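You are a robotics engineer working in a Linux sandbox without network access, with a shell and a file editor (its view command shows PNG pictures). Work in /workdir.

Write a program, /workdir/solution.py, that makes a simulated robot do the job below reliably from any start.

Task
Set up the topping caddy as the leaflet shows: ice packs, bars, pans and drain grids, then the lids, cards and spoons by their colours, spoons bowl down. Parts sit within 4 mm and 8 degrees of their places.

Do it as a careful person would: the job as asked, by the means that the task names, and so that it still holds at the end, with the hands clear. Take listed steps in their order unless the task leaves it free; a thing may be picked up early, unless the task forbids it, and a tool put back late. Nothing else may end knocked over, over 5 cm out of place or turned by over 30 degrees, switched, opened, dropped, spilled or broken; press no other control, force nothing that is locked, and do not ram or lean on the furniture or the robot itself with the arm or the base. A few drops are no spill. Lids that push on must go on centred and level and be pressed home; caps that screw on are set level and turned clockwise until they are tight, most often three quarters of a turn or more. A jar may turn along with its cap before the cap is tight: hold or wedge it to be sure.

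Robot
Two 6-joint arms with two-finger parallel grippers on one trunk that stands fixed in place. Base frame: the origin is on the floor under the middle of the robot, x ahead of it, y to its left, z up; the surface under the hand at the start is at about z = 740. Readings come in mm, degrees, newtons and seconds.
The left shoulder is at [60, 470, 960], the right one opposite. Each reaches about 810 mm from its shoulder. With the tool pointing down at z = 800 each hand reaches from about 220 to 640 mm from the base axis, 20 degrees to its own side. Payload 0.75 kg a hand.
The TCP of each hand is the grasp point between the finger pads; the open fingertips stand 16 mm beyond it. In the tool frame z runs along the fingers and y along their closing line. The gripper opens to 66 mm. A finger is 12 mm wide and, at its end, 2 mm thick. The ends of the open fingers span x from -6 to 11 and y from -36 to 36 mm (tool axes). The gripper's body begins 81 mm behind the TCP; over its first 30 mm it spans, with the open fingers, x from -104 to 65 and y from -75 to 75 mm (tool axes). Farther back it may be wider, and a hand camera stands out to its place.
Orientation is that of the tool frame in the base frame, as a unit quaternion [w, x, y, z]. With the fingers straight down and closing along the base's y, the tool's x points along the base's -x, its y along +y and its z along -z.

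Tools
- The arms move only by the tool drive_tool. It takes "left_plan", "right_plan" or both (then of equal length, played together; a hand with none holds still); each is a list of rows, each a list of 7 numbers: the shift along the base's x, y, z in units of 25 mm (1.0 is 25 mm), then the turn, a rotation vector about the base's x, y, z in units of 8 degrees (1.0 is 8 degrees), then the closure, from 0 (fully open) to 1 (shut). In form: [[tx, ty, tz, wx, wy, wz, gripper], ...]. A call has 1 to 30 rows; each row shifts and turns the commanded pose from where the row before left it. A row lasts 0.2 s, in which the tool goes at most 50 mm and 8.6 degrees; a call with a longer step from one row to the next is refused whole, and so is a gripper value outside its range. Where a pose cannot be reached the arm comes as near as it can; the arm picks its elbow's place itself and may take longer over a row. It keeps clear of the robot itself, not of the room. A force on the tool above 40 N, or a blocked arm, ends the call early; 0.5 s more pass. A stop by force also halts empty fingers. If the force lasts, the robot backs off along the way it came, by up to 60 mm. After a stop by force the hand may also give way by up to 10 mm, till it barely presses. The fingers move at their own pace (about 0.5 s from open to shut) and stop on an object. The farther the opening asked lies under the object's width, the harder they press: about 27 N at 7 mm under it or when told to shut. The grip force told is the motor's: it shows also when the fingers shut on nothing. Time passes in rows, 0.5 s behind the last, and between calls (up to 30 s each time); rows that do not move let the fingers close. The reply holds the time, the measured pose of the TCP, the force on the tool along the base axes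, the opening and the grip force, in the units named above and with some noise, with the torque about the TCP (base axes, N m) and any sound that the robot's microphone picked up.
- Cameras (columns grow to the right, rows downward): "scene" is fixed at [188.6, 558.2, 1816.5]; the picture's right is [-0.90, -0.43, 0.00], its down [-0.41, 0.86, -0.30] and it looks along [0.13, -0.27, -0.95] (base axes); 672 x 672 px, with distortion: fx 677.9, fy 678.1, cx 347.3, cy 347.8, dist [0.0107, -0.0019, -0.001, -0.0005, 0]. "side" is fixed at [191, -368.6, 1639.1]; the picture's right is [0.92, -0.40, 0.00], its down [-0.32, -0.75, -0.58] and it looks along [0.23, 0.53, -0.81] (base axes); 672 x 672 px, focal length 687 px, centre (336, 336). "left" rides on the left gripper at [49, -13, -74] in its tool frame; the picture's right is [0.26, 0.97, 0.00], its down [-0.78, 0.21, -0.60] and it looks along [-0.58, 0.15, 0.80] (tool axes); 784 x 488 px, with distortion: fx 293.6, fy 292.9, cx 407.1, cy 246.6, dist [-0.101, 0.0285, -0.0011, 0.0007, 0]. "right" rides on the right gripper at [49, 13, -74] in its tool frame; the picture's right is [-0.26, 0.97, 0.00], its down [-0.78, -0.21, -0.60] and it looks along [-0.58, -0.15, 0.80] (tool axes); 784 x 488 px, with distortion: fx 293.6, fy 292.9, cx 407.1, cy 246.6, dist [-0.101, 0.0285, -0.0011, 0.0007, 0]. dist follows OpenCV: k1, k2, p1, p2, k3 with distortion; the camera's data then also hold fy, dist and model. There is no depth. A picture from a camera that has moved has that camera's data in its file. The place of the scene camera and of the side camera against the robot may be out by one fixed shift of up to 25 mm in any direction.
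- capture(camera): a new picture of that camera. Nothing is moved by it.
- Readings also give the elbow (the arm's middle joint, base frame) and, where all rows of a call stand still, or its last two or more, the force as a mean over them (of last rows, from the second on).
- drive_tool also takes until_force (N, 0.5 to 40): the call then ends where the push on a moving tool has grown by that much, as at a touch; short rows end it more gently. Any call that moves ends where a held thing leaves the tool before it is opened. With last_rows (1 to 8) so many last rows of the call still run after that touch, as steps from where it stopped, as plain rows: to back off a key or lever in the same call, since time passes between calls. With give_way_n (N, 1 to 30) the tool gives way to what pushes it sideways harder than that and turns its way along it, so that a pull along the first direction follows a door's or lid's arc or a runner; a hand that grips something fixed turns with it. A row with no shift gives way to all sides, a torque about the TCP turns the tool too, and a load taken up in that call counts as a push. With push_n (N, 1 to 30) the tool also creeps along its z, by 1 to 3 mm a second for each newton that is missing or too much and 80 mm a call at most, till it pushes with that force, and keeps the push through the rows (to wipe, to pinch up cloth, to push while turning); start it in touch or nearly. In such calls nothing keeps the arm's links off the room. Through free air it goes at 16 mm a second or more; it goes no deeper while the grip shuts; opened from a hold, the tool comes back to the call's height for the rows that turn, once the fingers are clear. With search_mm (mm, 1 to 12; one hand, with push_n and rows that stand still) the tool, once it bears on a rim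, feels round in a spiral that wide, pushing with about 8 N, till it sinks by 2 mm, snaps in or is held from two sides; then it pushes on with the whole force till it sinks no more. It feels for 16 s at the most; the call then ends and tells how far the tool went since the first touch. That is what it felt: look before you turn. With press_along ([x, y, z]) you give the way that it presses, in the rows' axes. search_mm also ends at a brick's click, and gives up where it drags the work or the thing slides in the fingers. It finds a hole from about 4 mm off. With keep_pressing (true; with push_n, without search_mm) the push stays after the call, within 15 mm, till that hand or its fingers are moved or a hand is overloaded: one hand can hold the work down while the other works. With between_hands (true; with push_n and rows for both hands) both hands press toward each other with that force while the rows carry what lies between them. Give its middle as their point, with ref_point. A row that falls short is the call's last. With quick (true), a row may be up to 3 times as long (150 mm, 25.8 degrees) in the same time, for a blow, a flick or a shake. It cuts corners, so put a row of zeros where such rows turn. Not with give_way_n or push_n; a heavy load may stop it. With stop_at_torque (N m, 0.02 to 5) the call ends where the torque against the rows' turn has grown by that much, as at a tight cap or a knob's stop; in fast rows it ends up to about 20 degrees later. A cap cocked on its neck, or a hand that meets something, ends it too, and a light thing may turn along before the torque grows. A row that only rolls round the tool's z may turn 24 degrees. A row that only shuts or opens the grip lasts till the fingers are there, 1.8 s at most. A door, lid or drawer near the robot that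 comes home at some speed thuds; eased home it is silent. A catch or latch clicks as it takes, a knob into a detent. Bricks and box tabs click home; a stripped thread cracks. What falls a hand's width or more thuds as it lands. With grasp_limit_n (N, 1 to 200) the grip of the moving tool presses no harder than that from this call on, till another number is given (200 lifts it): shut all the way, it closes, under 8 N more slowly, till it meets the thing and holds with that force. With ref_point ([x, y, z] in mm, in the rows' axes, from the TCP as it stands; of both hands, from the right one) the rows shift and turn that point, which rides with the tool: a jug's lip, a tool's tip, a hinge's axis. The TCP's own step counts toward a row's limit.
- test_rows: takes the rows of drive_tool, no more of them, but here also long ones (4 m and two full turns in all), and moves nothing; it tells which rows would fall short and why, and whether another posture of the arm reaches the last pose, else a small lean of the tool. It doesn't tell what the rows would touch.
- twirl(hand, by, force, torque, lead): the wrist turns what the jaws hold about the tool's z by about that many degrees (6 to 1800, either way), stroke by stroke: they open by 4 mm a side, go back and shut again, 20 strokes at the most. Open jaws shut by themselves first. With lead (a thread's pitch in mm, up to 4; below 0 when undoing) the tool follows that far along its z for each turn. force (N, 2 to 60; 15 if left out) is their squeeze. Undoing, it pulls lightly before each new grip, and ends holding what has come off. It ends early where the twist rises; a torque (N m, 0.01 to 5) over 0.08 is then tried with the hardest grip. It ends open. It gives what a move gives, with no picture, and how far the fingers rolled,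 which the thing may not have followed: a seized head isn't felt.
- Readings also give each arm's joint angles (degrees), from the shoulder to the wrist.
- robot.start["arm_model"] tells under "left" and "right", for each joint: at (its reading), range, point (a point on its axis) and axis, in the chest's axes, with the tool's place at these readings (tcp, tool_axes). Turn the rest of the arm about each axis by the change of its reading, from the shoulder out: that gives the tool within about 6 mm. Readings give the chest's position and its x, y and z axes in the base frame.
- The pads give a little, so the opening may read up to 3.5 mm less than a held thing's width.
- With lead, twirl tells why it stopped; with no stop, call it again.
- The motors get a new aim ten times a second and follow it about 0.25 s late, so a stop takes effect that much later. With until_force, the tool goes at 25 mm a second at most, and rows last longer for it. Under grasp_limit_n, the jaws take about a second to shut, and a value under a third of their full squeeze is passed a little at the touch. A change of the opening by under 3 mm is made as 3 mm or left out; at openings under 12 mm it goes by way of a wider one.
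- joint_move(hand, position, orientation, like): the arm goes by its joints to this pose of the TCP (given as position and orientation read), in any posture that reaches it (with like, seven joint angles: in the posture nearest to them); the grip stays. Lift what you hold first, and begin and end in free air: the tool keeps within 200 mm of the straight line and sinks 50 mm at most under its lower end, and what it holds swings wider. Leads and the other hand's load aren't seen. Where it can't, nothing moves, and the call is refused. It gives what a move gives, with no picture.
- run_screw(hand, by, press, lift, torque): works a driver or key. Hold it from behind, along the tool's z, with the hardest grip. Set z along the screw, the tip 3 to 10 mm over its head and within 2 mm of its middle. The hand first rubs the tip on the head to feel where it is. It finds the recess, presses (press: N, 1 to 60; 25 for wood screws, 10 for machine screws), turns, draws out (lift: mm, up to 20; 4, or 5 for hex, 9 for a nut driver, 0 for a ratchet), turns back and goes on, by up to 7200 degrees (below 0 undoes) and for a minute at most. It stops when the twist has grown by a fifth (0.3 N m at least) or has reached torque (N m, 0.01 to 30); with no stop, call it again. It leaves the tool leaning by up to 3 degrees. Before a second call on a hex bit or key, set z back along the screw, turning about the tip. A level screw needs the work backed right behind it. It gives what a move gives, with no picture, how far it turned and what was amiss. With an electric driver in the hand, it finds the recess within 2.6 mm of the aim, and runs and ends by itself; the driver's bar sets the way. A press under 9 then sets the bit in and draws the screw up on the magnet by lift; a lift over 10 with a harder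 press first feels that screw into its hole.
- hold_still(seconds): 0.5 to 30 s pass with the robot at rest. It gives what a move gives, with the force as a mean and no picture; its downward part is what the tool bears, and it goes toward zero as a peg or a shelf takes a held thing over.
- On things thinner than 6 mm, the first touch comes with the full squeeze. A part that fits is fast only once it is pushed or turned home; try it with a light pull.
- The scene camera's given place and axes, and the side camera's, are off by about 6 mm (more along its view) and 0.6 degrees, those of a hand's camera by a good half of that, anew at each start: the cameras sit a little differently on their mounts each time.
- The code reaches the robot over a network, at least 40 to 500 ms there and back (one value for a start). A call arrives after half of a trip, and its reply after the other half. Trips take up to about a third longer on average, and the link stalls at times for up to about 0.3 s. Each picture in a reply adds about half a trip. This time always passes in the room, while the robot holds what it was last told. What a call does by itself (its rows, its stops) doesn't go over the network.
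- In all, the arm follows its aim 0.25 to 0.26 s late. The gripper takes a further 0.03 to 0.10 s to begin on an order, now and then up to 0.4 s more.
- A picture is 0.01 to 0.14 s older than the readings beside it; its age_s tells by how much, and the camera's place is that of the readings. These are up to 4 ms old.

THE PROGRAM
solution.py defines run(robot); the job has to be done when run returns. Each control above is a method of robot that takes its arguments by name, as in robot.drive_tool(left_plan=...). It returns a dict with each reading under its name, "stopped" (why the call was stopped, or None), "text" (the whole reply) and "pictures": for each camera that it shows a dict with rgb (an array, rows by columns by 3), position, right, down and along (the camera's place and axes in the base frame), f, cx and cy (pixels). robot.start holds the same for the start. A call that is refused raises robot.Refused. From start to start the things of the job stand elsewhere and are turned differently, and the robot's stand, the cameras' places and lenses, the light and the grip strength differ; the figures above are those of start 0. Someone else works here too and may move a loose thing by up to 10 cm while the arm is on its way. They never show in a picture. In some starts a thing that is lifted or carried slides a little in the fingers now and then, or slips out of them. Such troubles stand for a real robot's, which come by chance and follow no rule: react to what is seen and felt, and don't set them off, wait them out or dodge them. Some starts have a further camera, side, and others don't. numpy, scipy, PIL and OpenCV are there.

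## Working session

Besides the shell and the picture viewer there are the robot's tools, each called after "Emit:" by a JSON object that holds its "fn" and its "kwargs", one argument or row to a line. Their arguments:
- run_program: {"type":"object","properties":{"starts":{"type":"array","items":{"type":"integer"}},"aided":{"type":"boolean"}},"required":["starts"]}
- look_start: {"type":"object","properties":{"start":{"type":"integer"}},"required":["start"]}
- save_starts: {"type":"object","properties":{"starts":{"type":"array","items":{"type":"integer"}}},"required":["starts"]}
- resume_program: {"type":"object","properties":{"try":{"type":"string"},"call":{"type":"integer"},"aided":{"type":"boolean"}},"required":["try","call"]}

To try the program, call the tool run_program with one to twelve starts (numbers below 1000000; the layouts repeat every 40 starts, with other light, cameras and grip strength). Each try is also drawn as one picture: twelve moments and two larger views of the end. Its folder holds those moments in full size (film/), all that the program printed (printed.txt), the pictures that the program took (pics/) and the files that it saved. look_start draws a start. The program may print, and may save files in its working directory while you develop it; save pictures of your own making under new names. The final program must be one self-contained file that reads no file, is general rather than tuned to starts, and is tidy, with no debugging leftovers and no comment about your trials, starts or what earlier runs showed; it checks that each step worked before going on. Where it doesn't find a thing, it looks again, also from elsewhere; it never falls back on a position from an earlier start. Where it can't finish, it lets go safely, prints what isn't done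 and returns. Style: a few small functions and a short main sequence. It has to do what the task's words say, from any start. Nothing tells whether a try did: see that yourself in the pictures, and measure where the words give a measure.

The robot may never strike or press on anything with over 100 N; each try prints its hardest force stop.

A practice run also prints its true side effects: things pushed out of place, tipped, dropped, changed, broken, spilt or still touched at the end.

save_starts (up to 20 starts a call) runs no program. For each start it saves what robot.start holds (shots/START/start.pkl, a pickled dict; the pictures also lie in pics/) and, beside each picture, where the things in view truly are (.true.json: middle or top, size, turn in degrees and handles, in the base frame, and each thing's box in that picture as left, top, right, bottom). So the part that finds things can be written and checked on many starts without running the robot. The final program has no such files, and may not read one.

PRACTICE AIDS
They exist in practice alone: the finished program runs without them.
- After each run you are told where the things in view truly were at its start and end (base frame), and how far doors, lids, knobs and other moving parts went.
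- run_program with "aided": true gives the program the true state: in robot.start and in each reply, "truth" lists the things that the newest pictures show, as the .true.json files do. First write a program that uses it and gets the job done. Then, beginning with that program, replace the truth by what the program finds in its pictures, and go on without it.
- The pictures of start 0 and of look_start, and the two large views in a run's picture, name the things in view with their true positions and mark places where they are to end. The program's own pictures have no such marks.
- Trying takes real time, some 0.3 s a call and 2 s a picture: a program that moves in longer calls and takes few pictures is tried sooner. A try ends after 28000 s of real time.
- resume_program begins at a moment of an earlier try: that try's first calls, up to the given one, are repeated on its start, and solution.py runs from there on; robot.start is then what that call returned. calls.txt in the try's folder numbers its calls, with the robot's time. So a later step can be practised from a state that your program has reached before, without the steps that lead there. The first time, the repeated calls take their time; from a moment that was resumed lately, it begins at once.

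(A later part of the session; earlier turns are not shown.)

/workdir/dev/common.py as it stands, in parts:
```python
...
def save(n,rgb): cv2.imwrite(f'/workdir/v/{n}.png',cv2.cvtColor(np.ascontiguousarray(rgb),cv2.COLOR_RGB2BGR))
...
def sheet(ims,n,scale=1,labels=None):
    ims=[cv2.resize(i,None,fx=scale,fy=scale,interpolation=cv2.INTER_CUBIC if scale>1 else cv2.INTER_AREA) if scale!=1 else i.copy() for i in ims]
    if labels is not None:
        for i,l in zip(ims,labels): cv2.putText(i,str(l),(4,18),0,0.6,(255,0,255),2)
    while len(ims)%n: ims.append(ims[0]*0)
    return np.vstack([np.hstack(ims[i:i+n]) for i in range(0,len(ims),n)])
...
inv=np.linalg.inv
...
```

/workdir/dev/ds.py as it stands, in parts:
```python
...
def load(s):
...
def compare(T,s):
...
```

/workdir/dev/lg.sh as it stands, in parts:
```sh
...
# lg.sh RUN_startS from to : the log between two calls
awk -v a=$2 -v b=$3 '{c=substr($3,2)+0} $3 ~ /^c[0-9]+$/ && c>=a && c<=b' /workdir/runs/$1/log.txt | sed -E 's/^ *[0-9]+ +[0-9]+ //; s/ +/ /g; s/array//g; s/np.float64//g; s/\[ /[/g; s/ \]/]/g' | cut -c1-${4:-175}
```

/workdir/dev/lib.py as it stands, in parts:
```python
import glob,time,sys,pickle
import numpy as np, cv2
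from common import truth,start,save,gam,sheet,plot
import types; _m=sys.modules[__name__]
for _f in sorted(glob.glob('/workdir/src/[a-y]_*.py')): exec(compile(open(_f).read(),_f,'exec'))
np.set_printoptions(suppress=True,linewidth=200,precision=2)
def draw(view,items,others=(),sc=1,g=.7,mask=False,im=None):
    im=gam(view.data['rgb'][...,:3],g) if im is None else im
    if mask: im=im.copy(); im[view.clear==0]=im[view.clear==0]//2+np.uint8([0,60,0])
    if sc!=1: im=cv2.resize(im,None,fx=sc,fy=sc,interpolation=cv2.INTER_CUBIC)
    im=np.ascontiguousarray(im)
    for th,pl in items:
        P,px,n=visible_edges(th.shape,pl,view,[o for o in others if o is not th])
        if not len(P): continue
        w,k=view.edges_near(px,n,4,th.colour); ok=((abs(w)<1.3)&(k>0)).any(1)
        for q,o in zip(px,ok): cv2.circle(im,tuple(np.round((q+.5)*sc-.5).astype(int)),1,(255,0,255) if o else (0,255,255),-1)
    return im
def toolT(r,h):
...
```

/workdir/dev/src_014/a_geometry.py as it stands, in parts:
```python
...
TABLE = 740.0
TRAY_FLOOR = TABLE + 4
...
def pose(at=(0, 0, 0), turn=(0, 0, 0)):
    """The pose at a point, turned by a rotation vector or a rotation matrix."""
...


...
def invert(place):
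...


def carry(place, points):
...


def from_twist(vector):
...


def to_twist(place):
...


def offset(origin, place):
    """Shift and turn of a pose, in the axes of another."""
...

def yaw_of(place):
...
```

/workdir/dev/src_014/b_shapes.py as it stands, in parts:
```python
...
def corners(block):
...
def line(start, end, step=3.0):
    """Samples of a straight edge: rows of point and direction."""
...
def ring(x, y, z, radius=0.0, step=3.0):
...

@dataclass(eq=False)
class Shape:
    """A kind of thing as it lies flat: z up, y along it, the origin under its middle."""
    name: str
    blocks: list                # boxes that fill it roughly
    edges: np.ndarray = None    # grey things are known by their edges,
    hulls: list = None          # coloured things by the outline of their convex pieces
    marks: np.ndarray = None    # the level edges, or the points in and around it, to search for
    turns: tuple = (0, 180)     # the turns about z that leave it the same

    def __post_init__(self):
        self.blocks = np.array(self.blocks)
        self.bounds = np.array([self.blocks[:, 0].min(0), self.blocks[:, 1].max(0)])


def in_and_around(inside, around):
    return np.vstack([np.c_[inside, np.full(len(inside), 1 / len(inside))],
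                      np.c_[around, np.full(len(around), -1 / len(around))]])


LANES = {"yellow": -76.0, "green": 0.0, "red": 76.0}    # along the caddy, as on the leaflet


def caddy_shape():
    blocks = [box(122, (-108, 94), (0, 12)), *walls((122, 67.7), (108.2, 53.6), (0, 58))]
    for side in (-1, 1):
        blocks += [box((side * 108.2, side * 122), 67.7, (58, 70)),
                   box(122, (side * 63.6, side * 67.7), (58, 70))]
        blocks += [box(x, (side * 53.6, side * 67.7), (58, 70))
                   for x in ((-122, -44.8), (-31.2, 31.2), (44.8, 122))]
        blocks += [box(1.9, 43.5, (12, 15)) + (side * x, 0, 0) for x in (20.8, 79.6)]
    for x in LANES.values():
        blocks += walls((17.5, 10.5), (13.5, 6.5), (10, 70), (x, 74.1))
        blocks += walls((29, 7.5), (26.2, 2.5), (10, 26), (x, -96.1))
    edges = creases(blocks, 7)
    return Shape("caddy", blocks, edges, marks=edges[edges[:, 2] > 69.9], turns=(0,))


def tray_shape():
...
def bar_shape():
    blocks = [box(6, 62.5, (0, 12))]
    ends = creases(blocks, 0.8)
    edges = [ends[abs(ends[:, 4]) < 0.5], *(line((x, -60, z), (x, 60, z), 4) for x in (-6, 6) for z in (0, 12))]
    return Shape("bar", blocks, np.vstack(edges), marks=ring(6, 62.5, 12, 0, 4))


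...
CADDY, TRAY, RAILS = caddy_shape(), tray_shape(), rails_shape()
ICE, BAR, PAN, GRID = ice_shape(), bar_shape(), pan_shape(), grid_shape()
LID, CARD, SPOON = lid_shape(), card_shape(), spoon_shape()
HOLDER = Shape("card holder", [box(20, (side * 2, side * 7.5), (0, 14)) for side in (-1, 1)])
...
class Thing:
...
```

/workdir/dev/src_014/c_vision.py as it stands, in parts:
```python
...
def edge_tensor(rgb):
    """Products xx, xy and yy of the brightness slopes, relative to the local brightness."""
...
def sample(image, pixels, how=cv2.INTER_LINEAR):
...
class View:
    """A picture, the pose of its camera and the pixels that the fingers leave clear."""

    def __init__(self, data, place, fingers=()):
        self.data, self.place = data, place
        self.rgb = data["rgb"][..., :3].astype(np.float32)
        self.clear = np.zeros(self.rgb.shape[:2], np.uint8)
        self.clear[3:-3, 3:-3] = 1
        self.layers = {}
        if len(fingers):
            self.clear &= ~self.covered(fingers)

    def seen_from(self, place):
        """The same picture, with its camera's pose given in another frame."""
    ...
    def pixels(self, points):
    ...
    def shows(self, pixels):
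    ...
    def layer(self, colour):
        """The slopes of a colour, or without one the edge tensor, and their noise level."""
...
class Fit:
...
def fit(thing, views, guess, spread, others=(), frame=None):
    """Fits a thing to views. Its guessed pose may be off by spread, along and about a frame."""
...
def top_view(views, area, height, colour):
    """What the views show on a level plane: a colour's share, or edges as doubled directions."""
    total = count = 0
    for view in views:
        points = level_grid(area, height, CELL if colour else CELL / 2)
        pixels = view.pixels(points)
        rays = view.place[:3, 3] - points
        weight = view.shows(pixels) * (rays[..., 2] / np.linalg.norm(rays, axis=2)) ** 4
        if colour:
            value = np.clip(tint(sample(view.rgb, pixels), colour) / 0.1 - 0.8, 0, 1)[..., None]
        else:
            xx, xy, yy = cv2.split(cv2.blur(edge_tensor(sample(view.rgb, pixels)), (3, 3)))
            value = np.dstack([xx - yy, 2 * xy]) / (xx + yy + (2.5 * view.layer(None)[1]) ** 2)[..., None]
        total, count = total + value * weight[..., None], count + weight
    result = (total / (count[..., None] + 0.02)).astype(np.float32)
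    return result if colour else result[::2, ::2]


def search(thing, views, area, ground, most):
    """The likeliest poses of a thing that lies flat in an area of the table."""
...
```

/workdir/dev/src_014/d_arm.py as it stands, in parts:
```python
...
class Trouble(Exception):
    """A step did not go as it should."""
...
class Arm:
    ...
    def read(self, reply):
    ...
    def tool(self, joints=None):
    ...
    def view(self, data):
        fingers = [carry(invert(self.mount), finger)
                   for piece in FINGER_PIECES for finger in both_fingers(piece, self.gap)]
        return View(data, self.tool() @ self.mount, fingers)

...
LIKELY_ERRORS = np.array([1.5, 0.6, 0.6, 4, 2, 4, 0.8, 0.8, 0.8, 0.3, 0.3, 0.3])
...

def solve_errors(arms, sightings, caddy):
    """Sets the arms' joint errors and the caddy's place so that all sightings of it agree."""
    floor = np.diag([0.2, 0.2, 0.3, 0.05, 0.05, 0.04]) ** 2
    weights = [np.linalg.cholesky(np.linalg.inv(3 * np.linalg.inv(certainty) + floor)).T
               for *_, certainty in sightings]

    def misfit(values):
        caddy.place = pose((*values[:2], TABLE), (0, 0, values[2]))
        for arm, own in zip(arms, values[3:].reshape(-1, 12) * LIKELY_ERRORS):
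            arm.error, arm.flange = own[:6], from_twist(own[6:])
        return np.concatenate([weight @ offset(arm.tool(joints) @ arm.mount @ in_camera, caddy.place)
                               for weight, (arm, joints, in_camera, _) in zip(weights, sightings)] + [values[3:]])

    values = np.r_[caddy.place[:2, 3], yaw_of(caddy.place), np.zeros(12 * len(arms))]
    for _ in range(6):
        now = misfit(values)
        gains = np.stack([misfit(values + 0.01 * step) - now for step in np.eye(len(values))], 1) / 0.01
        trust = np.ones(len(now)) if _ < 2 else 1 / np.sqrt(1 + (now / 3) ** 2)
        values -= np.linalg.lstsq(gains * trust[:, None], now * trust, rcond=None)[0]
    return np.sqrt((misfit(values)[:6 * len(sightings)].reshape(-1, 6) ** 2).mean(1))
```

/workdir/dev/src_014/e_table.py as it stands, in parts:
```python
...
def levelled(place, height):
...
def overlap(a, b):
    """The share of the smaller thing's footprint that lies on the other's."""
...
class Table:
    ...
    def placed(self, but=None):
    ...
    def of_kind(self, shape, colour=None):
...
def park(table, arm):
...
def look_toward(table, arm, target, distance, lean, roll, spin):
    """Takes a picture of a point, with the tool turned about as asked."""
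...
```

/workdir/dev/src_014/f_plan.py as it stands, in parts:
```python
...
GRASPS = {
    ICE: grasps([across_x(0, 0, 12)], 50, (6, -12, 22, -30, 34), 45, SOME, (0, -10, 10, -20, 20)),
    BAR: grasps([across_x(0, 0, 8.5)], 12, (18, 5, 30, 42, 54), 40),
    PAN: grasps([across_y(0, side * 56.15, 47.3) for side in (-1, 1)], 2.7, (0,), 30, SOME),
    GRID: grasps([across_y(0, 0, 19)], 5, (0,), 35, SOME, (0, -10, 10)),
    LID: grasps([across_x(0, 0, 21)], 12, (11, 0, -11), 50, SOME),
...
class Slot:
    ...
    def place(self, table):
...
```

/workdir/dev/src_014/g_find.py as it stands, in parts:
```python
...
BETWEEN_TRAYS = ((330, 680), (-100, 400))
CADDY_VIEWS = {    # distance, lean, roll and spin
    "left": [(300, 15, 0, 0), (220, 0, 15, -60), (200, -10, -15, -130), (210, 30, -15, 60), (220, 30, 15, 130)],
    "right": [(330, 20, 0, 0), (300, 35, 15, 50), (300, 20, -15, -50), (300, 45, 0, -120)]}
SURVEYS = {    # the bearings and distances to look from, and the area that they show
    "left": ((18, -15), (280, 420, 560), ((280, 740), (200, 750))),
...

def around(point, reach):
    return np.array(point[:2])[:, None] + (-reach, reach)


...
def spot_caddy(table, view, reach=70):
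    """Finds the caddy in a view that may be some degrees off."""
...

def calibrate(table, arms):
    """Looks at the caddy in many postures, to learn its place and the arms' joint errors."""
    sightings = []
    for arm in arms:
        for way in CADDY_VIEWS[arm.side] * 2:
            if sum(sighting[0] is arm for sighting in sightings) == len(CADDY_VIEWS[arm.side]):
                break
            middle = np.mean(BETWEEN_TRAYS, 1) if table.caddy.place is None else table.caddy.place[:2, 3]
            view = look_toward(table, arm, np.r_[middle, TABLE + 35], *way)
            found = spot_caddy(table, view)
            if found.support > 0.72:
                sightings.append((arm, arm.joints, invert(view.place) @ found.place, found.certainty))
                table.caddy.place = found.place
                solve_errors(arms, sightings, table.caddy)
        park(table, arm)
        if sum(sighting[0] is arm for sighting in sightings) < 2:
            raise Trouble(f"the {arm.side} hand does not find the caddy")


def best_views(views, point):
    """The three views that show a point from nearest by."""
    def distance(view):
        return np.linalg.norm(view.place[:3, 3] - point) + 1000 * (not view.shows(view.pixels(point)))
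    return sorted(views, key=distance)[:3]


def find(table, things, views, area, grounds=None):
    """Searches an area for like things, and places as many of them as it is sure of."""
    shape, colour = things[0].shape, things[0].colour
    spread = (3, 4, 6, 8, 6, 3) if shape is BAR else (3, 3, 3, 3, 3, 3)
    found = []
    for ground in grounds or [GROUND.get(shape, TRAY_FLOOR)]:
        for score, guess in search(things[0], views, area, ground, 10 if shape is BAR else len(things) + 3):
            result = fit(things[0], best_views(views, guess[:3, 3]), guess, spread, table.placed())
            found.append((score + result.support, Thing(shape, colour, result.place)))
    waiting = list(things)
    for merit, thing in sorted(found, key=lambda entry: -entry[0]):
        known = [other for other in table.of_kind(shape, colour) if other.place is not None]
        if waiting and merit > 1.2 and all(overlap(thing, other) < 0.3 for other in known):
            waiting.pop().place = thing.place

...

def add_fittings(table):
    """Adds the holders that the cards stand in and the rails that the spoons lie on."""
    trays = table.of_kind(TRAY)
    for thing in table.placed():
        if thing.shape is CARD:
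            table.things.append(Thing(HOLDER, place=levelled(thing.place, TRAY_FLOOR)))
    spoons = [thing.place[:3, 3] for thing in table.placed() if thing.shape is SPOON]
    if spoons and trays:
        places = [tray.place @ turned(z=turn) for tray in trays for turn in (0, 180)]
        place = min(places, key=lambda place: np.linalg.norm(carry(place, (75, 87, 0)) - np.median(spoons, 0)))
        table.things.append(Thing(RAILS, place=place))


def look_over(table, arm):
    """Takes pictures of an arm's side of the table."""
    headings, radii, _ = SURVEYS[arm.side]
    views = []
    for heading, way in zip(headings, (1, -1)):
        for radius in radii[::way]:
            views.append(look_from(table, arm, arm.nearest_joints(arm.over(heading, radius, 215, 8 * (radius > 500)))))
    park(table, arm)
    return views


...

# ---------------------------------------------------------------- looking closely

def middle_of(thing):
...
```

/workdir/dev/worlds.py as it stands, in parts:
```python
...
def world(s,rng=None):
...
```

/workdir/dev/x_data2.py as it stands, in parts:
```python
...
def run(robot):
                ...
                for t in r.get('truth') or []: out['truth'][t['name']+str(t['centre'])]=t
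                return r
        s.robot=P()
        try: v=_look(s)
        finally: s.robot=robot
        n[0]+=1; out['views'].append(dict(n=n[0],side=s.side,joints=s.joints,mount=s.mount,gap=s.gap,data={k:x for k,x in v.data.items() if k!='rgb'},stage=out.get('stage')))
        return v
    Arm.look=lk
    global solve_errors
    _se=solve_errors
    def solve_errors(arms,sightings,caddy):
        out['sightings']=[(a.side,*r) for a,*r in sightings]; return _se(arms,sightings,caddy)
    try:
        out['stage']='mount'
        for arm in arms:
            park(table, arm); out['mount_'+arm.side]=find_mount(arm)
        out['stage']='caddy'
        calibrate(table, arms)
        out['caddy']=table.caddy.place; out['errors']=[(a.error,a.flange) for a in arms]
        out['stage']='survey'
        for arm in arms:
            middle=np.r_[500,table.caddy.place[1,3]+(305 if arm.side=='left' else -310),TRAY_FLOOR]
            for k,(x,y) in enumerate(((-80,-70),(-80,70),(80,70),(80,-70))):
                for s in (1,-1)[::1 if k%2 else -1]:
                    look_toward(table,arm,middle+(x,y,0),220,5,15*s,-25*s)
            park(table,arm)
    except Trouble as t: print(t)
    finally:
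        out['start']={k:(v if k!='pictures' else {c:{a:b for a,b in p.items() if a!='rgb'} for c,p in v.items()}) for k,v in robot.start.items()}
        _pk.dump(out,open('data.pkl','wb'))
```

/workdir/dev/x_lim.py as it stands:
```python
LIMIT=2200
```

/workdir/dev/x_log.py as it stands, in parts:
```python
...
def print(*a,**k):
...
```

View /workdir/v/a.png

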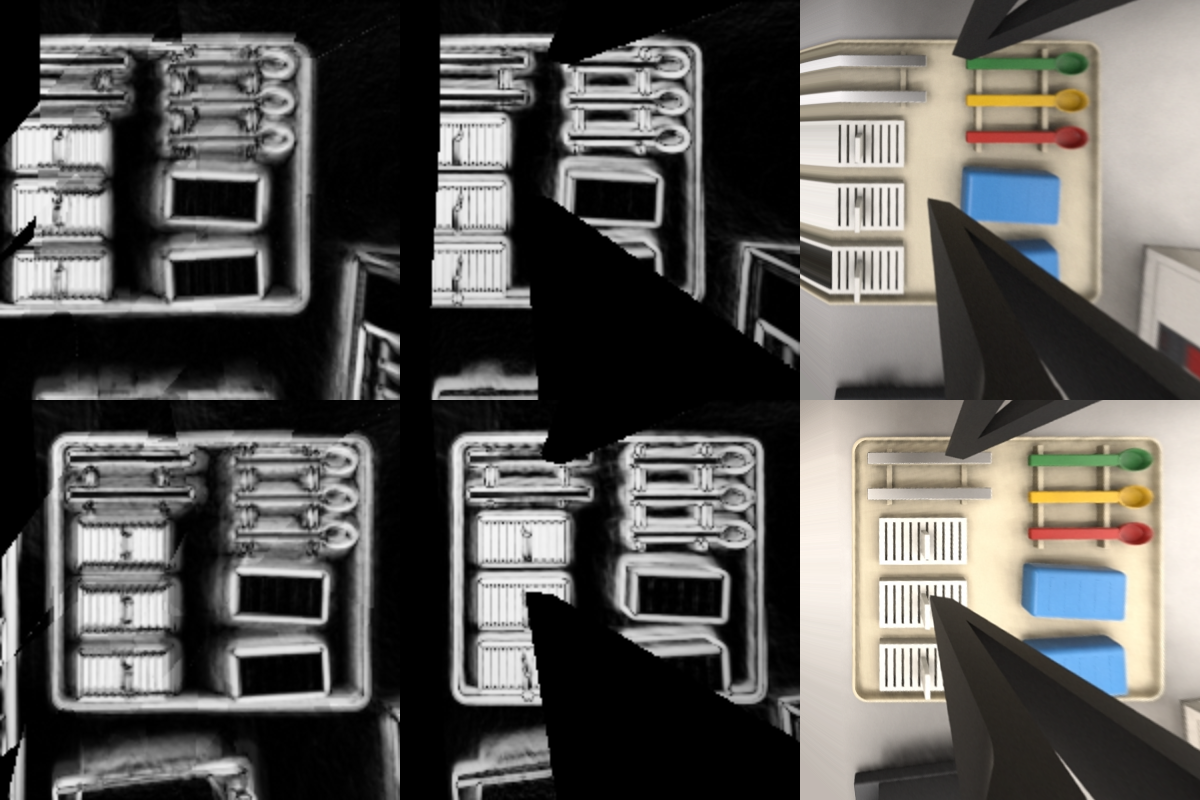

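```bash
cd /workdir; python - <<'E'
import re
def sub(f,a,b):
    s=open(f).read(); assert s.count(a)==1,(f,a,s.count(a)); open(f,'w').write(s.replace(a,b))
sub('src/c_vision.py','''            xx, xy, yy = cv2.split(cv2.blur(edge_tensor(sample(view.rgb, pixels)), (3, 3)))
            value = np.dstack([xx - yy, 2 * xy]) / (xx + yy + (2.5 * view.layer(None)[1]) ** 2)[..., None]
''','''            xx, xy, yy = cv2.split(edge_tensor(sample(view.rgb, pixels)))
            strength = np.sqrt(xx + yy) + 1e-6
            crest = np.maximum(strength - cv2.GaussianBlur(strength, (0, 0), 2.5), 0)
            value = np.dstack([xx - yy, 2 * xy]) * (crest / (crest + view.layer(None)[1]) / strength ** 2)[..., None]
''')
sub('src/b_shapes.py','''    return Shape("bar", blocks, np.vstack(edges), marks=ring(6, 62.5, 12, 0, 4))''',
'''    marks = [line((x, -60, 12), (x, 60, 12), 6) for x in (-6, 6)] + [line((-5, y, 12), (5, y, 12), 1) for y in (-62.5, 62.5)]
    return Shape("bar", blocks, np.vstack(edges), marks=np.vstack(marks))''')
s=open('src/d_arm.py').read(); i=s.index('def solve_errors')
s=s[:i]+'''@dataclass
class Sighting:
    """Where a camera saw a thing that stands level at a known height."""
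    arm: Arm
    view: View
    thing: Thing
    height: float
    found: Fit

    def __post_init__(self):
        self.in_tool = self.arm.mount @ invert(self.view.place) @ self.found.place
        spread = 3 * np.linalg.inv(self.found.certainty + 1e-3 * np.eye(6)) + np.diag([0.2, 0.2, 0.3, 0.05, 0.05, 0.04]) ** 2
        self.weight = np.linalg.cholesky(np.linalg.inv(spread)).T

    def misfit(self):
        return self.weight @ offset(self.arm.tool(self.view.joints) @ self.in_tool, self.thing.place)


def solve_errors(arms, sightings):
    """Sets the arms' joint errors and the things' places so that all sightings agree."""
    heights = {sighting.thing: sighting.height for sighting in sightings}

    def misfit(values):
        for arm, own in zip(arms, values[:24].reshape(2, 12) * LIKELY_ERRORS):
            arm.error, arm.flange = own[:6], from_twist(own[6:])
        for (thing, height), (x, y, yaw) in zip(heights.items(), values[24:].reshape(-1, 3)):
            thing.place = pose((x, y, height), (0, 0, yaw))
        return np.concatenate([values[:24], *(sighting.misfit() for sighting in sightings)])

    values = np.concatenate([*(np.r_[arm.error, to_twist(arm.flange)] / LIKELY_ERRORS for arm in arms),
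                             *([*thing.place[:2, 3], yaw_of(thing.place)] for thing in heights)])
    for caution in (0, 0.2, 0.4, 0.4):
        now = misfit(values)
        gains = np.stack([misfit(values + 0.01 * step) - now for step in np.eye(len(values))], 1) / 0.01
        trust = 1 / np.sqrt(1 + (caution * now) ** 2)
        values -= np.linalg.lstsq(gains * trust[:, None], now * trust, rcond=None)[0]
    misfit(values)
'''
open('src/d_arm.py','w').write(s)
sub('src/d_arm.py','return View(data, self.tool() @ self.mount, fingers)','return View(data, self.tool() @ self.mount, fingers, self.joints)')
sub('src/c_vision.py','''    def __init__(self, data, place, fingers=()):
        self.data, self.place = data, place''','''    def __init__(self, data, place, fingers=(), joints=None):
        self.data, self.place, self.joints = data, place, joints''')
s=open('src/g_find.py').read()
i=s.index('SURVEYS = {'); j=s.index('def around')
s=s[:i]+'''TRAYS_FROM_CADDY = {"left": (0, 305, 0), "right": (0, -310, 0)}    # roughly
LANDMARKS = {"left": {LID: 3, PAN: 3}, "right": {ICE: 2, GRID: 3}}
SMALL_PARTS = {"left": {CARD: 3}, "right": {SPOON: 3, BAR: 2}}
GROUNDS = {BAR: (TRAY_FLOOR + 6, TABLE), SPOON: (TRAY_FLOOR + 4,)}


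'''+s[j:]
i=s.index('def calibrate'); j=s.index('def add_fittings')
s=s[:i]+'''def calibrate(table, arms):
    """Looks at the caddy in many postures, to learn its place and the arms' joint errors."""
    sightings = []
    for arm in arms:
        for way in CADDY_VIEWS[arm.side] * 2:
            if sum(sighting.arm is arm for sighting in sightings) == len(CADDY_VIEWS[arm.side]):
                break
            middle = np.mean(BETWEEN_TRAYS, 1) if table.caddy.place is None else table.caddy.place[:2, 3]
            view = look_toward(table, arm, np.r_[middle, TABLE + 35], *way)
            found = spot_caddy(table, view)
            if found.support > 0.72:
                sightings.append(Sighting(arm, view, table.caddy, TABLE, found))
                table.caddy.place = found.place
                solve_errors(arms, sightings)
        park(table, arm)
        if sum(sighting.arm is arm for sighting in sightings) < 2:
            raise Trouble(f"the {arm.side} hand does not find the caddy")
    return sightings


def best_views(views, thing):
    """The three views that show the most of a thing, and from nearest by."""
    points = carry(thing.place, corners(thing.shape.bounds))

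    def worth(view):
        return (view.shows(view.pixels(points)).mean() + 0.1) / np.linalg.norm(view.place[:3, 3] - points.mean(0))
    return sorted(views, key=worth)[-3:]


def is_free(table, thing):
    """Whether no other part is known to be where a thing is thought to be."""
    def heights(thing):
        return np.sort(carry(thing.place, corners(thing.shape.bounds))[:, 2])[[0, -1]]
    low, high = heights(thing)
    return not any(other.shape in GRASPS and min(high, heights(other)[1]) > max(low, heights(other)[0])
                   and overlap(thing, other) > 0.3 for other in table.placed())


def find(table, things, views, area, grounds=None):
    """Searches an area for like things, and places as many of them as it is sure of."""
    shape, colour, found = things[0].shape, things[0].colour, []
    spread = (3, 4, 6, 8, 4, 3) if shape is BAR else (3, 3, 3, 3, 3, 3)
    for ground in grounds or GROUNDS.get(shape, [TRAY_FLOOR]):
        guesses = [Thing(shape, colour, guess) for _, guess in search(things[0], views, area, ground, 30)]
        for thing in [thing for thing in guesses if is_free(table, thing)][:len(things) + 4]:
            result = fit(thing, best_views(views, thing), thing.place, spread, table.placed())
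            found.append((result.support, Thing(shape, colour, result.place)))
    waiting = list(things)
    for support, thing in sorted(found, key=lambda entry: -entry[0]):
        if waiting and support > 0.55 and is_free(table, thing):
            waiting.pop().place = thing.place


def find_stock(table, stock, views, area):
    """Adds the parts of some kinds to the table, found or not."""
    added = []
    for shape, count in stock.items():
        colours = {ICE: ["blue"], LID: LANES, CARD: LANES, SPOON: LANES}.get(shape, [None])
        for colour in colours:
            things = [Thing(shape, colour) for _ in range(count // len(colours))]
            table.things += things
            find(table, things, views, area)
            added += things
    return [thing for thing in added if thing.place is not None]


def find_tray(table, views, area):
    tray = Thing(TRAY)
    for _, guess in search(tray, views, area, TABLE, 1):
        tray.place = levelled(fit(tray, views, guess, (3, 3, 1, 0.3, 0.3, 2), table.placed()).place, TABLE)
        table.things.append(tray)


'''+s[j:]
i=s.index('def look_over'); j=s.index('# ---------------------------------------------------------------- looking closely')
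s=s[:i]+'''def look_over(table, arm, middle):
    """Takes pictures of a part of the table about as large as a tray."""
    spots = ((-115, -1), (0, -1), (100, -1), (100, 1), (0, 1), (-115, 1))
    return [look_toward(table, arm, middle + (x, 60 * side, 0), 225, 5, -12 * side, (20 if x else -20) * side) for x, side in spots]


def take_stock(table, arms, arm, views, sightings):
    """Finds an arm's tray and parts. The large parts also tell more about the joint errors."""
    area = around(table.caddy.place[:3, 3] + TRAYS_FROM_CADDY[arm.side], 210)
    for thing in find_stock(table, LANDMARKS[arm.side], views, area):
        for view in best_views(views, thing):
            found = fit(thing, [view], thing.place, (3, 3, 3, 1, 1, 1), table.placed(thing))
            if found.support > 0.65:
                sightings.append(Sighting(arm, view, thing, TRAY_FLOOR, found))
    solve_errors(arms, sightings)
    views = [view.seen_from(arm.tool(view.joints) @ arm.mount) for view in views]
    find_tray(table, views, area)
    find_stock(table, SMALL_PARTS[arm.side], views, area)


def survey(table, arms):
    """Finds the caddy, the trays and all the parts."""
    sightings = calibrate(table, arms)
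    for arm in arms:
        views = look_over(table, arm, table.caddy.place[:3, 3] + TRAYS_FROM_CADDY[arm.side])
        park(table, arm)
        take_stock(table, arms, arm, views, sightings)
    add_fittings(table)


'''+s[j:]
open('src/g_find.py','w').write(s)
E
cd dev; cat > q4.py <<'E'
from ds import *
import lib
LOG=[]
_f=lib.fit
def f(thing,views,guess,spread,others=(),frame=None):
    r=_f(thing,views,guess,spread,others,frame)
    if sys._getframe(1).f_code.co_name=='find': LOG.append((thing.shape.name,r.support,r.place))
    return r
lib.fit=f
for s in map(int,sys.argv[1:]):
    T,arms,V,D,S=load(s); t0=time.time(); sig=[]; LOG.clear()
    for a,j,ic,cert in S:
        v=object.__new__(View); v.joints=j; v.place=pose(); sig.append(Sighting(a,v,T.caddy,TABLE,Fit(ic,1,1,cert)))
    for arm in arms: take_stock(T,arms,arm,V[arm.side],sig)
    m=np.array([np.sqrt((x.misfit()**2).mean()) for x in sig])
    print(s,compare(T,s),'%.0fs'%(time.time()-t0),'mis',np.percentile(m,[50,90]).round(1),flush=True)
    for k in ('bar','pan','drain grid'):
        ps=[x.place for x in T.things if x.shape.name==k and x.place is not None]
        print('   ',k,[round(u,2) for n,u,p in LOG if n==k and any(np.linalg.norm(p[:2,3]-q[:2,3])<4 for q in ps)],'rest',round(max([u for n,u,p in LOG if n==k and not any(np.linalg.norm(p[:2,3]-q[:2,3])<4 for q in ps)]+[0]),2),end='')
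    print()
E
(timeout 550 python q4.py 40 41 42 43 44 45 > o1.txt 2>&1 & timeout 550 python q4.py 46 47 48 49 51 50 > o2.txt 2>&1; wait); cat o1.txt o2.txt | sed 's/np.float64//g; s/[()]//g'
```

```text
40 tray 5/0 ice  7/0 bar 34/-1 pan 4/0 drai 8/0 lid 4/0 card 4/4 spoo 9/3 cad [-3.6 -3.3] 20s mis [0.8 1.7]
    bar [0.83, 0.81, 0.84] rest 0.78    pan [0.82, 0.65, 0.77] rest 0.5    drain grid [0.84, 0.8, 0.87] rest 0.71
41 tray 5/0 ice  7/0 bar 39/-5 pan 5/0 drai 8/0 lid 6/0 card 5/4 spoo 8/1 cad [-5.5 -1.6] 19s mis [0.5 0.9]
    bar [0.74, 0.62] rest 0.75    pan [0.67, 0.64, 0.84] rest 0.67    drain grid [0.76, 0.78, 0.82] rest 0.64
42 tray 12/0 ice  3/0 bar 3/0 pan 5/0 drai 5/0 lid 6/0 card 8/-1 spoo 4/4 cad [ 2.9 -2.3] 19s mis [0.6 1.1]
    bar [0.72, 0.79] rest 0.67    pan [0.84, 0.86, 0.72] rest 0.53    drain grid [0.91, 0.74, 0.95] rest 0.75
43 tray 15/0 ice  7/0 bar 76/-2 pan 8/0 drai 7/0 lid 9/0 card 9/-2 spoo 7/3 cad [ 6.7 -0.6] 20s mis [0.6 0.9]
    bar [0.82, 0.7, 0.82] rest 0.69    pan [0.78, 0.83, 0.78] rest 0.53    drain grid [0.92, 0.9, 0.94] rest 0.75
44 tray 14/0 ice  8/0 bar 6/-0 pan 5/0 drai 5/0 lid 7/0 card 4/-2 spoo 7/4 cad [2.2 4.4] 20s mis [0.6 1.5]
    bar [0.7, 0.65, 0.83] rest 0.73    pan [0.74, 0.76, 0.73] rest 0.44    drain grid [0.92, 0.92, 0.91] rest 0.66
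45 tray 12/0 ice  4/0 bar 2/-0 pan 1/0 drai 3/0 lid 2/0 card 2/4 spoo 3/4 cad [4.2 1.5] 21s mis [0.5 1.3]
    bar [0.75, 0.79, 0.75] rest 0.74    pan [0.84, 0.84, 0.82] rest 0.53    drain grid [0.93, 0.91, 0.94] rest 0.71
46 tray 8/0 ice  3/0 bar 3/0 pan 3/0 drai 4/0 lid 4/0 card 4/-1 spoo 4/2 cad [ 0.2 -2.4] 20s mis [0.5 0.9]
    bar [0.72, 0.72] rest 0.68    pan [0.73, 0.76, 0.73] rest 0.5    drain grid [0.93, 0.95, 0.92] rest 0.73
47 tray 5/0 ice  5/0 bar 5/0 pan 4/0 drai 8/0 lid 4/0 card 2/1 spoo 6/2 cad [-2.1 -2.6] 20s mis [0.5 1.1]
    bar [0.8, 0.76, 0.77] rest 0.7    pan [0.74, 0.72, 0.74] rest 0.45    drain grid [0.88, 0.87, 0.77] rest 0.7
48 tray 7/0 ice  1/0 bar 1/2 pan 1/0 drai 4/0 lid 1/0 card 1/-2 spoo 2/4 cad [ 0.1 -0.2] 20s mis [0.5 0.9]
    bar [0.79, 0.72] rest 0.72    pan [0.8, 0.73, 0.88] rest 0.51    drain grid [0.92, 0.87, 0.87] rest 0.63
49 tray 9/0 ice  6/0 bar 7/0 pan 6/0 drai 6/0 lid 7/-0 card 8/2 spoo 7/3 cad [ 4.5 -4.5] 19s mis [0.6 1.3]
    bar [0.74, 0.63, 0.65] rest 0.67    pan [0.73, 0.85, 0.74] rest 0.62    drain grid [0.77, 0.94, 0.84] rest 0.73
51 tray 10/0 ice  5/0 bar 38/-0 pan 4/0 drai 4/0 lid 4/0 card 2/-2 spoo 4/5 cad [2.3 4. ] 19s mis [0.6 1. ]
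    bar [0.75, 0.6] rest 0.59    pan [0.68, 0.72, 0.63] rest 0.41    drain grid [0.81, 0.84, 0.82] rest 0.7
50 tray 17/0 ice  10/0 bar 8/0 pan 12/0 drai 7/0 lid 14/0 card 17/-2 spoo 10/3 cad [-2.2  9.1] 20s mis [0.7 1.2]
    bar [0.67, 0.83] rest 0.66    pan [0.78, 0.6, 0.71] rest 0.51    drain grid [0.88] rest 0.9
```

```bash
cd /workdir/dev; cat > q6.py <<'E'
from ds import *
import lib
LOG=[]
_f=lib.fit
def f(thing,views,guess,spread,others=(),frame=None):
    r=_f(thing,views,guess,spread,others,frame)
    if sys._getframe(1).f_code.co_name=='find' and thing.shape is BAR: LOG.append((r.support,r.place,views,list(others)))
    return r
lib.fit=f
out={}
for s in map(int,sys.argv[2:]):
    T,arms,V,D,S=load(s); sig=[]; LOG.clear()
    for a,j,ic,cert in S:
        v=object.__new__(View); v.joints=j; v.place=pose(); sig.append(Sighting(a,v,T.caddy,TABLE,Fit(ic,1,1,cert)))
    arm=arms[1]; take_stock(T,arms,arm,V['right'],sig)
    W,_=world(s%40); d=np.mean([middle_of(x)[:3,3] for x in T.of_kind(ICE,'blue')],0)-np.mean([middle_of(x)[:3,3] for x in W.of_kind(ICE,'blue')],0)
    out[s]=dict(places=[arm.tool(v.joints)@arm.mount for v in V['right']],things=[(x.shape.name,x.colour,x.place) for x in T.placed() if x.shape is not BAR],bars=[pose(d)@b.place for b in W.of_kind(BAR)],fits=[(u,p) for u,p,_,_ in LOG])
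pickle.dump(out,open(sys.argv[1],'wb'))
E
(timeout 550 python q6.py b1.pkl 40 41 42 43 44 45 > o1.txt 2>&1 & timeout 550 python q6.py b2.pkl 46 47 48 49 51 50 > o2.txt 2>&1; wait); cat o1.txt o2.txt
cat > bs.py <<'E'
from ds import *
SH={s.name:s for s in(CADDY,TRAY,RAILS,ICE,BAR,PAN,GRID,LID,CARD,SPOON,HOLDER)}
B={**pickle.load(open('b1.pkl','rb')),**pickle.load(open('b2.pkl','rb'))}
def case(s):
    T,arms,V,D,S=load(s); b=B[s]; T.things=[Thing(SH[n],c,p) for n,c,p in b['things']]; T.caddy=T.things[0]
    return T,[v.seen_from(p) for v,p in zip(V['right'],b['places'])],b
def err(p,b): return min(np.linalg.norm((carry(p,(0,0,6))-carry(q,(0,0,6)))) for q in b['bars'])
E
cat > q7.py <<'E'
from bs import *
ims=[]
for s in (40,41,43,51):
    T,V,b=case(s); fs=sorted(b['fits'],key=lambda f:-f[0])
    print(s,[(round(float(u),2),round(err(p,b))) for u,p in fs])
    for u,p in [f for f in fs if err(f[1],b)>7][:2]+[f for f in fs if err(f[1],b)<7][-1:]:
        th=Thing(BAR,None,p); v=best_views(V,th)[-1]; im=draw(v,[(th,p)],T.placed(),sc=2,g=1); c=(v.pixels(p[:3,3])*2).astype(int)
        im=cv2.copyMakeBorder(im,250,250,250,250,0)[c[1]+50:c[1]+450,c[0]+50:c[0]+450].copy(); cv2.putText(im,'%d %.2f e%.0f'%(s,u,err(p,b)),(4,18),0,.6,(255,0,0),2); ims.append(im)
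save('a',sheet(ims,4))
E
timeout 200 python q7.py
```

```text
40 [(0.94, 124), (0.85, 1), (0.79, 229), (0.61, 298), (0.59, 281), (0.57, 228), (0.53, 218), (0.44, 285), (0.42, 215), (0.42, 214), (0.31, 217), (0.0, 301)]
41 [(0.65, 220), (0.51, 14), (0.48, 34), (0.46, 367), (0.45, 219), (0.4, 65), (0.37, 395), (0.34, 186), (0.3, 189), (0.3, 214), (0.25, 309), (0.03, 210)]
43 [(0.82, 2), (0.79, 4), (0.71, 293), (0.66, 1), (0.66, 1), (0.53, 283), (0.53, 288), (0.49, 212), (0.49, 292), (0.48, 24), (0.39, 188), (0.24, 280)]
51 [(0.76, 1), (0.61, 254), (0.59, 181), (0.55, 271), (0.5, 390), (0.37, 158), (0.34, 225), (0.32, 254), (0.31, 244), (0.27, 262), (0.27, 268), (0.25, 212)]
```

View /workdir/v/a.png

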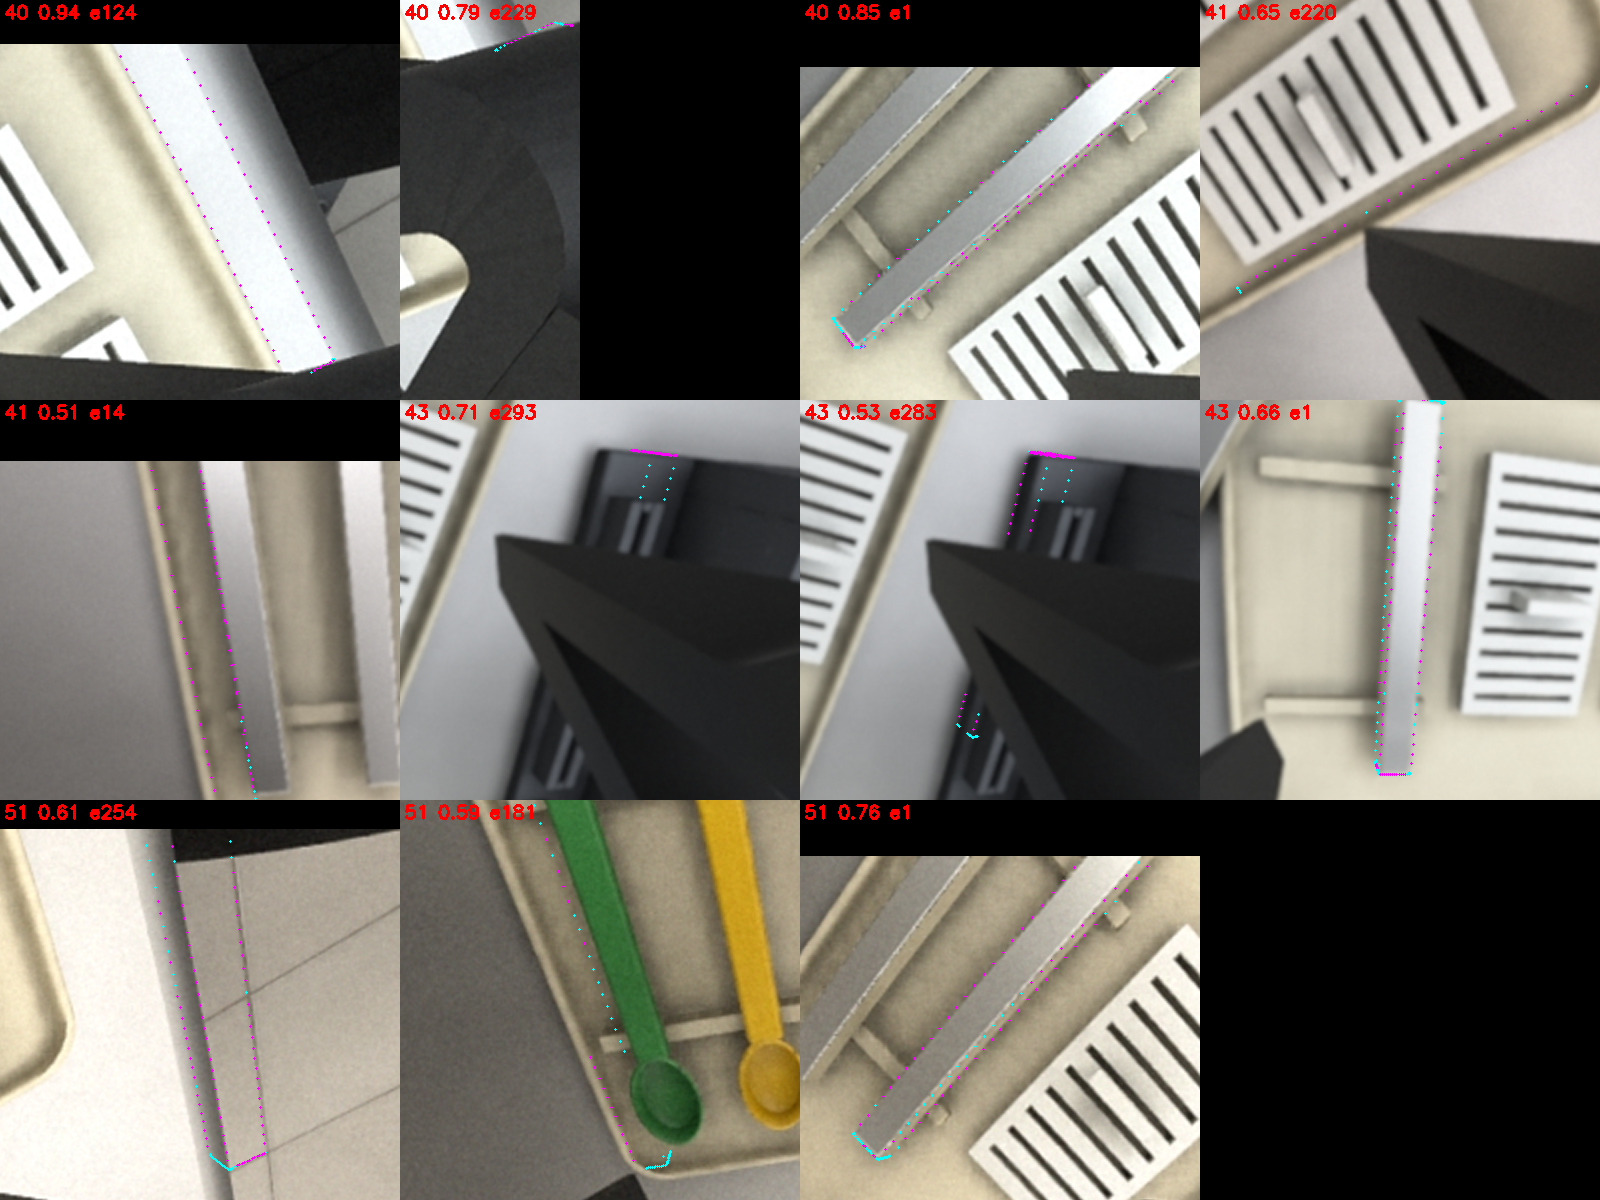

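```bash
cd /workdir; cat > dev/ed.py <<'E'
def sub(f,a,b):
    f='/workdir/src/'+f if '/' not in f else f
    s=open(f).read(); assert s.count(a)==1,(f,a,s.count(a)); open(f,'w').write(s.replace(a,b))
def between(f,a,b,new):
    f='/workdir/src/'+f if '/' not in f else f
    s=open(f).read(); i=s.index(a); j=s.index(b,i+1) if b else len(s); open(f,'w').write(s[:i]+new+s[j:])
E
cd dev; python - <<'E'
from ed import *
between('g_find.py','def is_free','def find_stock','''def is_free(table, thing):
    """Whether no other part is known to be where a thing is thought to be."""
    def heights(thing):
        return np.sort(carry(thing.place, corners(thing.shape.bounds))[:, 2])[[0, -1]]

    def shares_room(other):
        top = TABLE + 9 if other.shape is CADDY else heights(other)[1]
        return min(high, top) > max(low, heights(other)[0]) + 2 and overlap(thing, other) > 0.3

    low, high = heights(thing)
    return not any(shares_room(other) for other in table.placed() if other.shape in (*GRASPS, CADDY))


def find(table, things, views, area, grounds=None):
    """Searches an area for like things, and places as many of them as it is sure of."""
    shape, colour, found = things[0].shape, things[0].colour, []
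    spread = (3, 4, 6, 8, 4, 3) if shape is BAR else (3, 3, 3, 3, 3, 3)
    for ground in grounds or GROUNDS.get(shape, [TRAY_FLOOR]):
        guesses = [Thing(shape, colour, guess) for _, guess in search(things[0], views, area, ground, 30)]
        guesses = [thing for thing in guesses if is_free(table, thing)][:len(things) + (6 if shape is BAR else 3)]
        found += [fit(thing, best_views(views, thing), thing.place, spread, table.placed()) for thing in guesses]
    waiting = list(things)
    for result in sorted(found, key=lambda result: result.count * (0.5 - result.support)):
        if waiting and result.support > 0.55 and is_free(table, Thing(shape, colour, result.place)):
            waiting.pop().place = result.place


''')
s=open('x_data2.py').read()
i=s.index('    global solve_errors'); j=s.index('    try:\n        out[\'stage\']=\'mount\'')
s=s[:i]+s[j:]
s=s.replace("        calibrate(table, arms)\n","        out['sightings']=[(x.arm.side,x.view.joints,invert(x.view.place)@x.found.place,x.found.certainty) for x in calibrate(table, arms)]\n")
i=s.index("            middle=np.r_[500"); j=s.index("            park(table,arm)\n    except")
s=s[:i]+"            look_over(table,arm,table.caddy.place[:3,3]+TRAYS_FROM_CADDY[arm.side])\n"+s[j:]
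open('x_data2.py','w').write(s)
E
python build.py x_data2.py x_guard.py x_lim.py
```

```text
1772 lines
```

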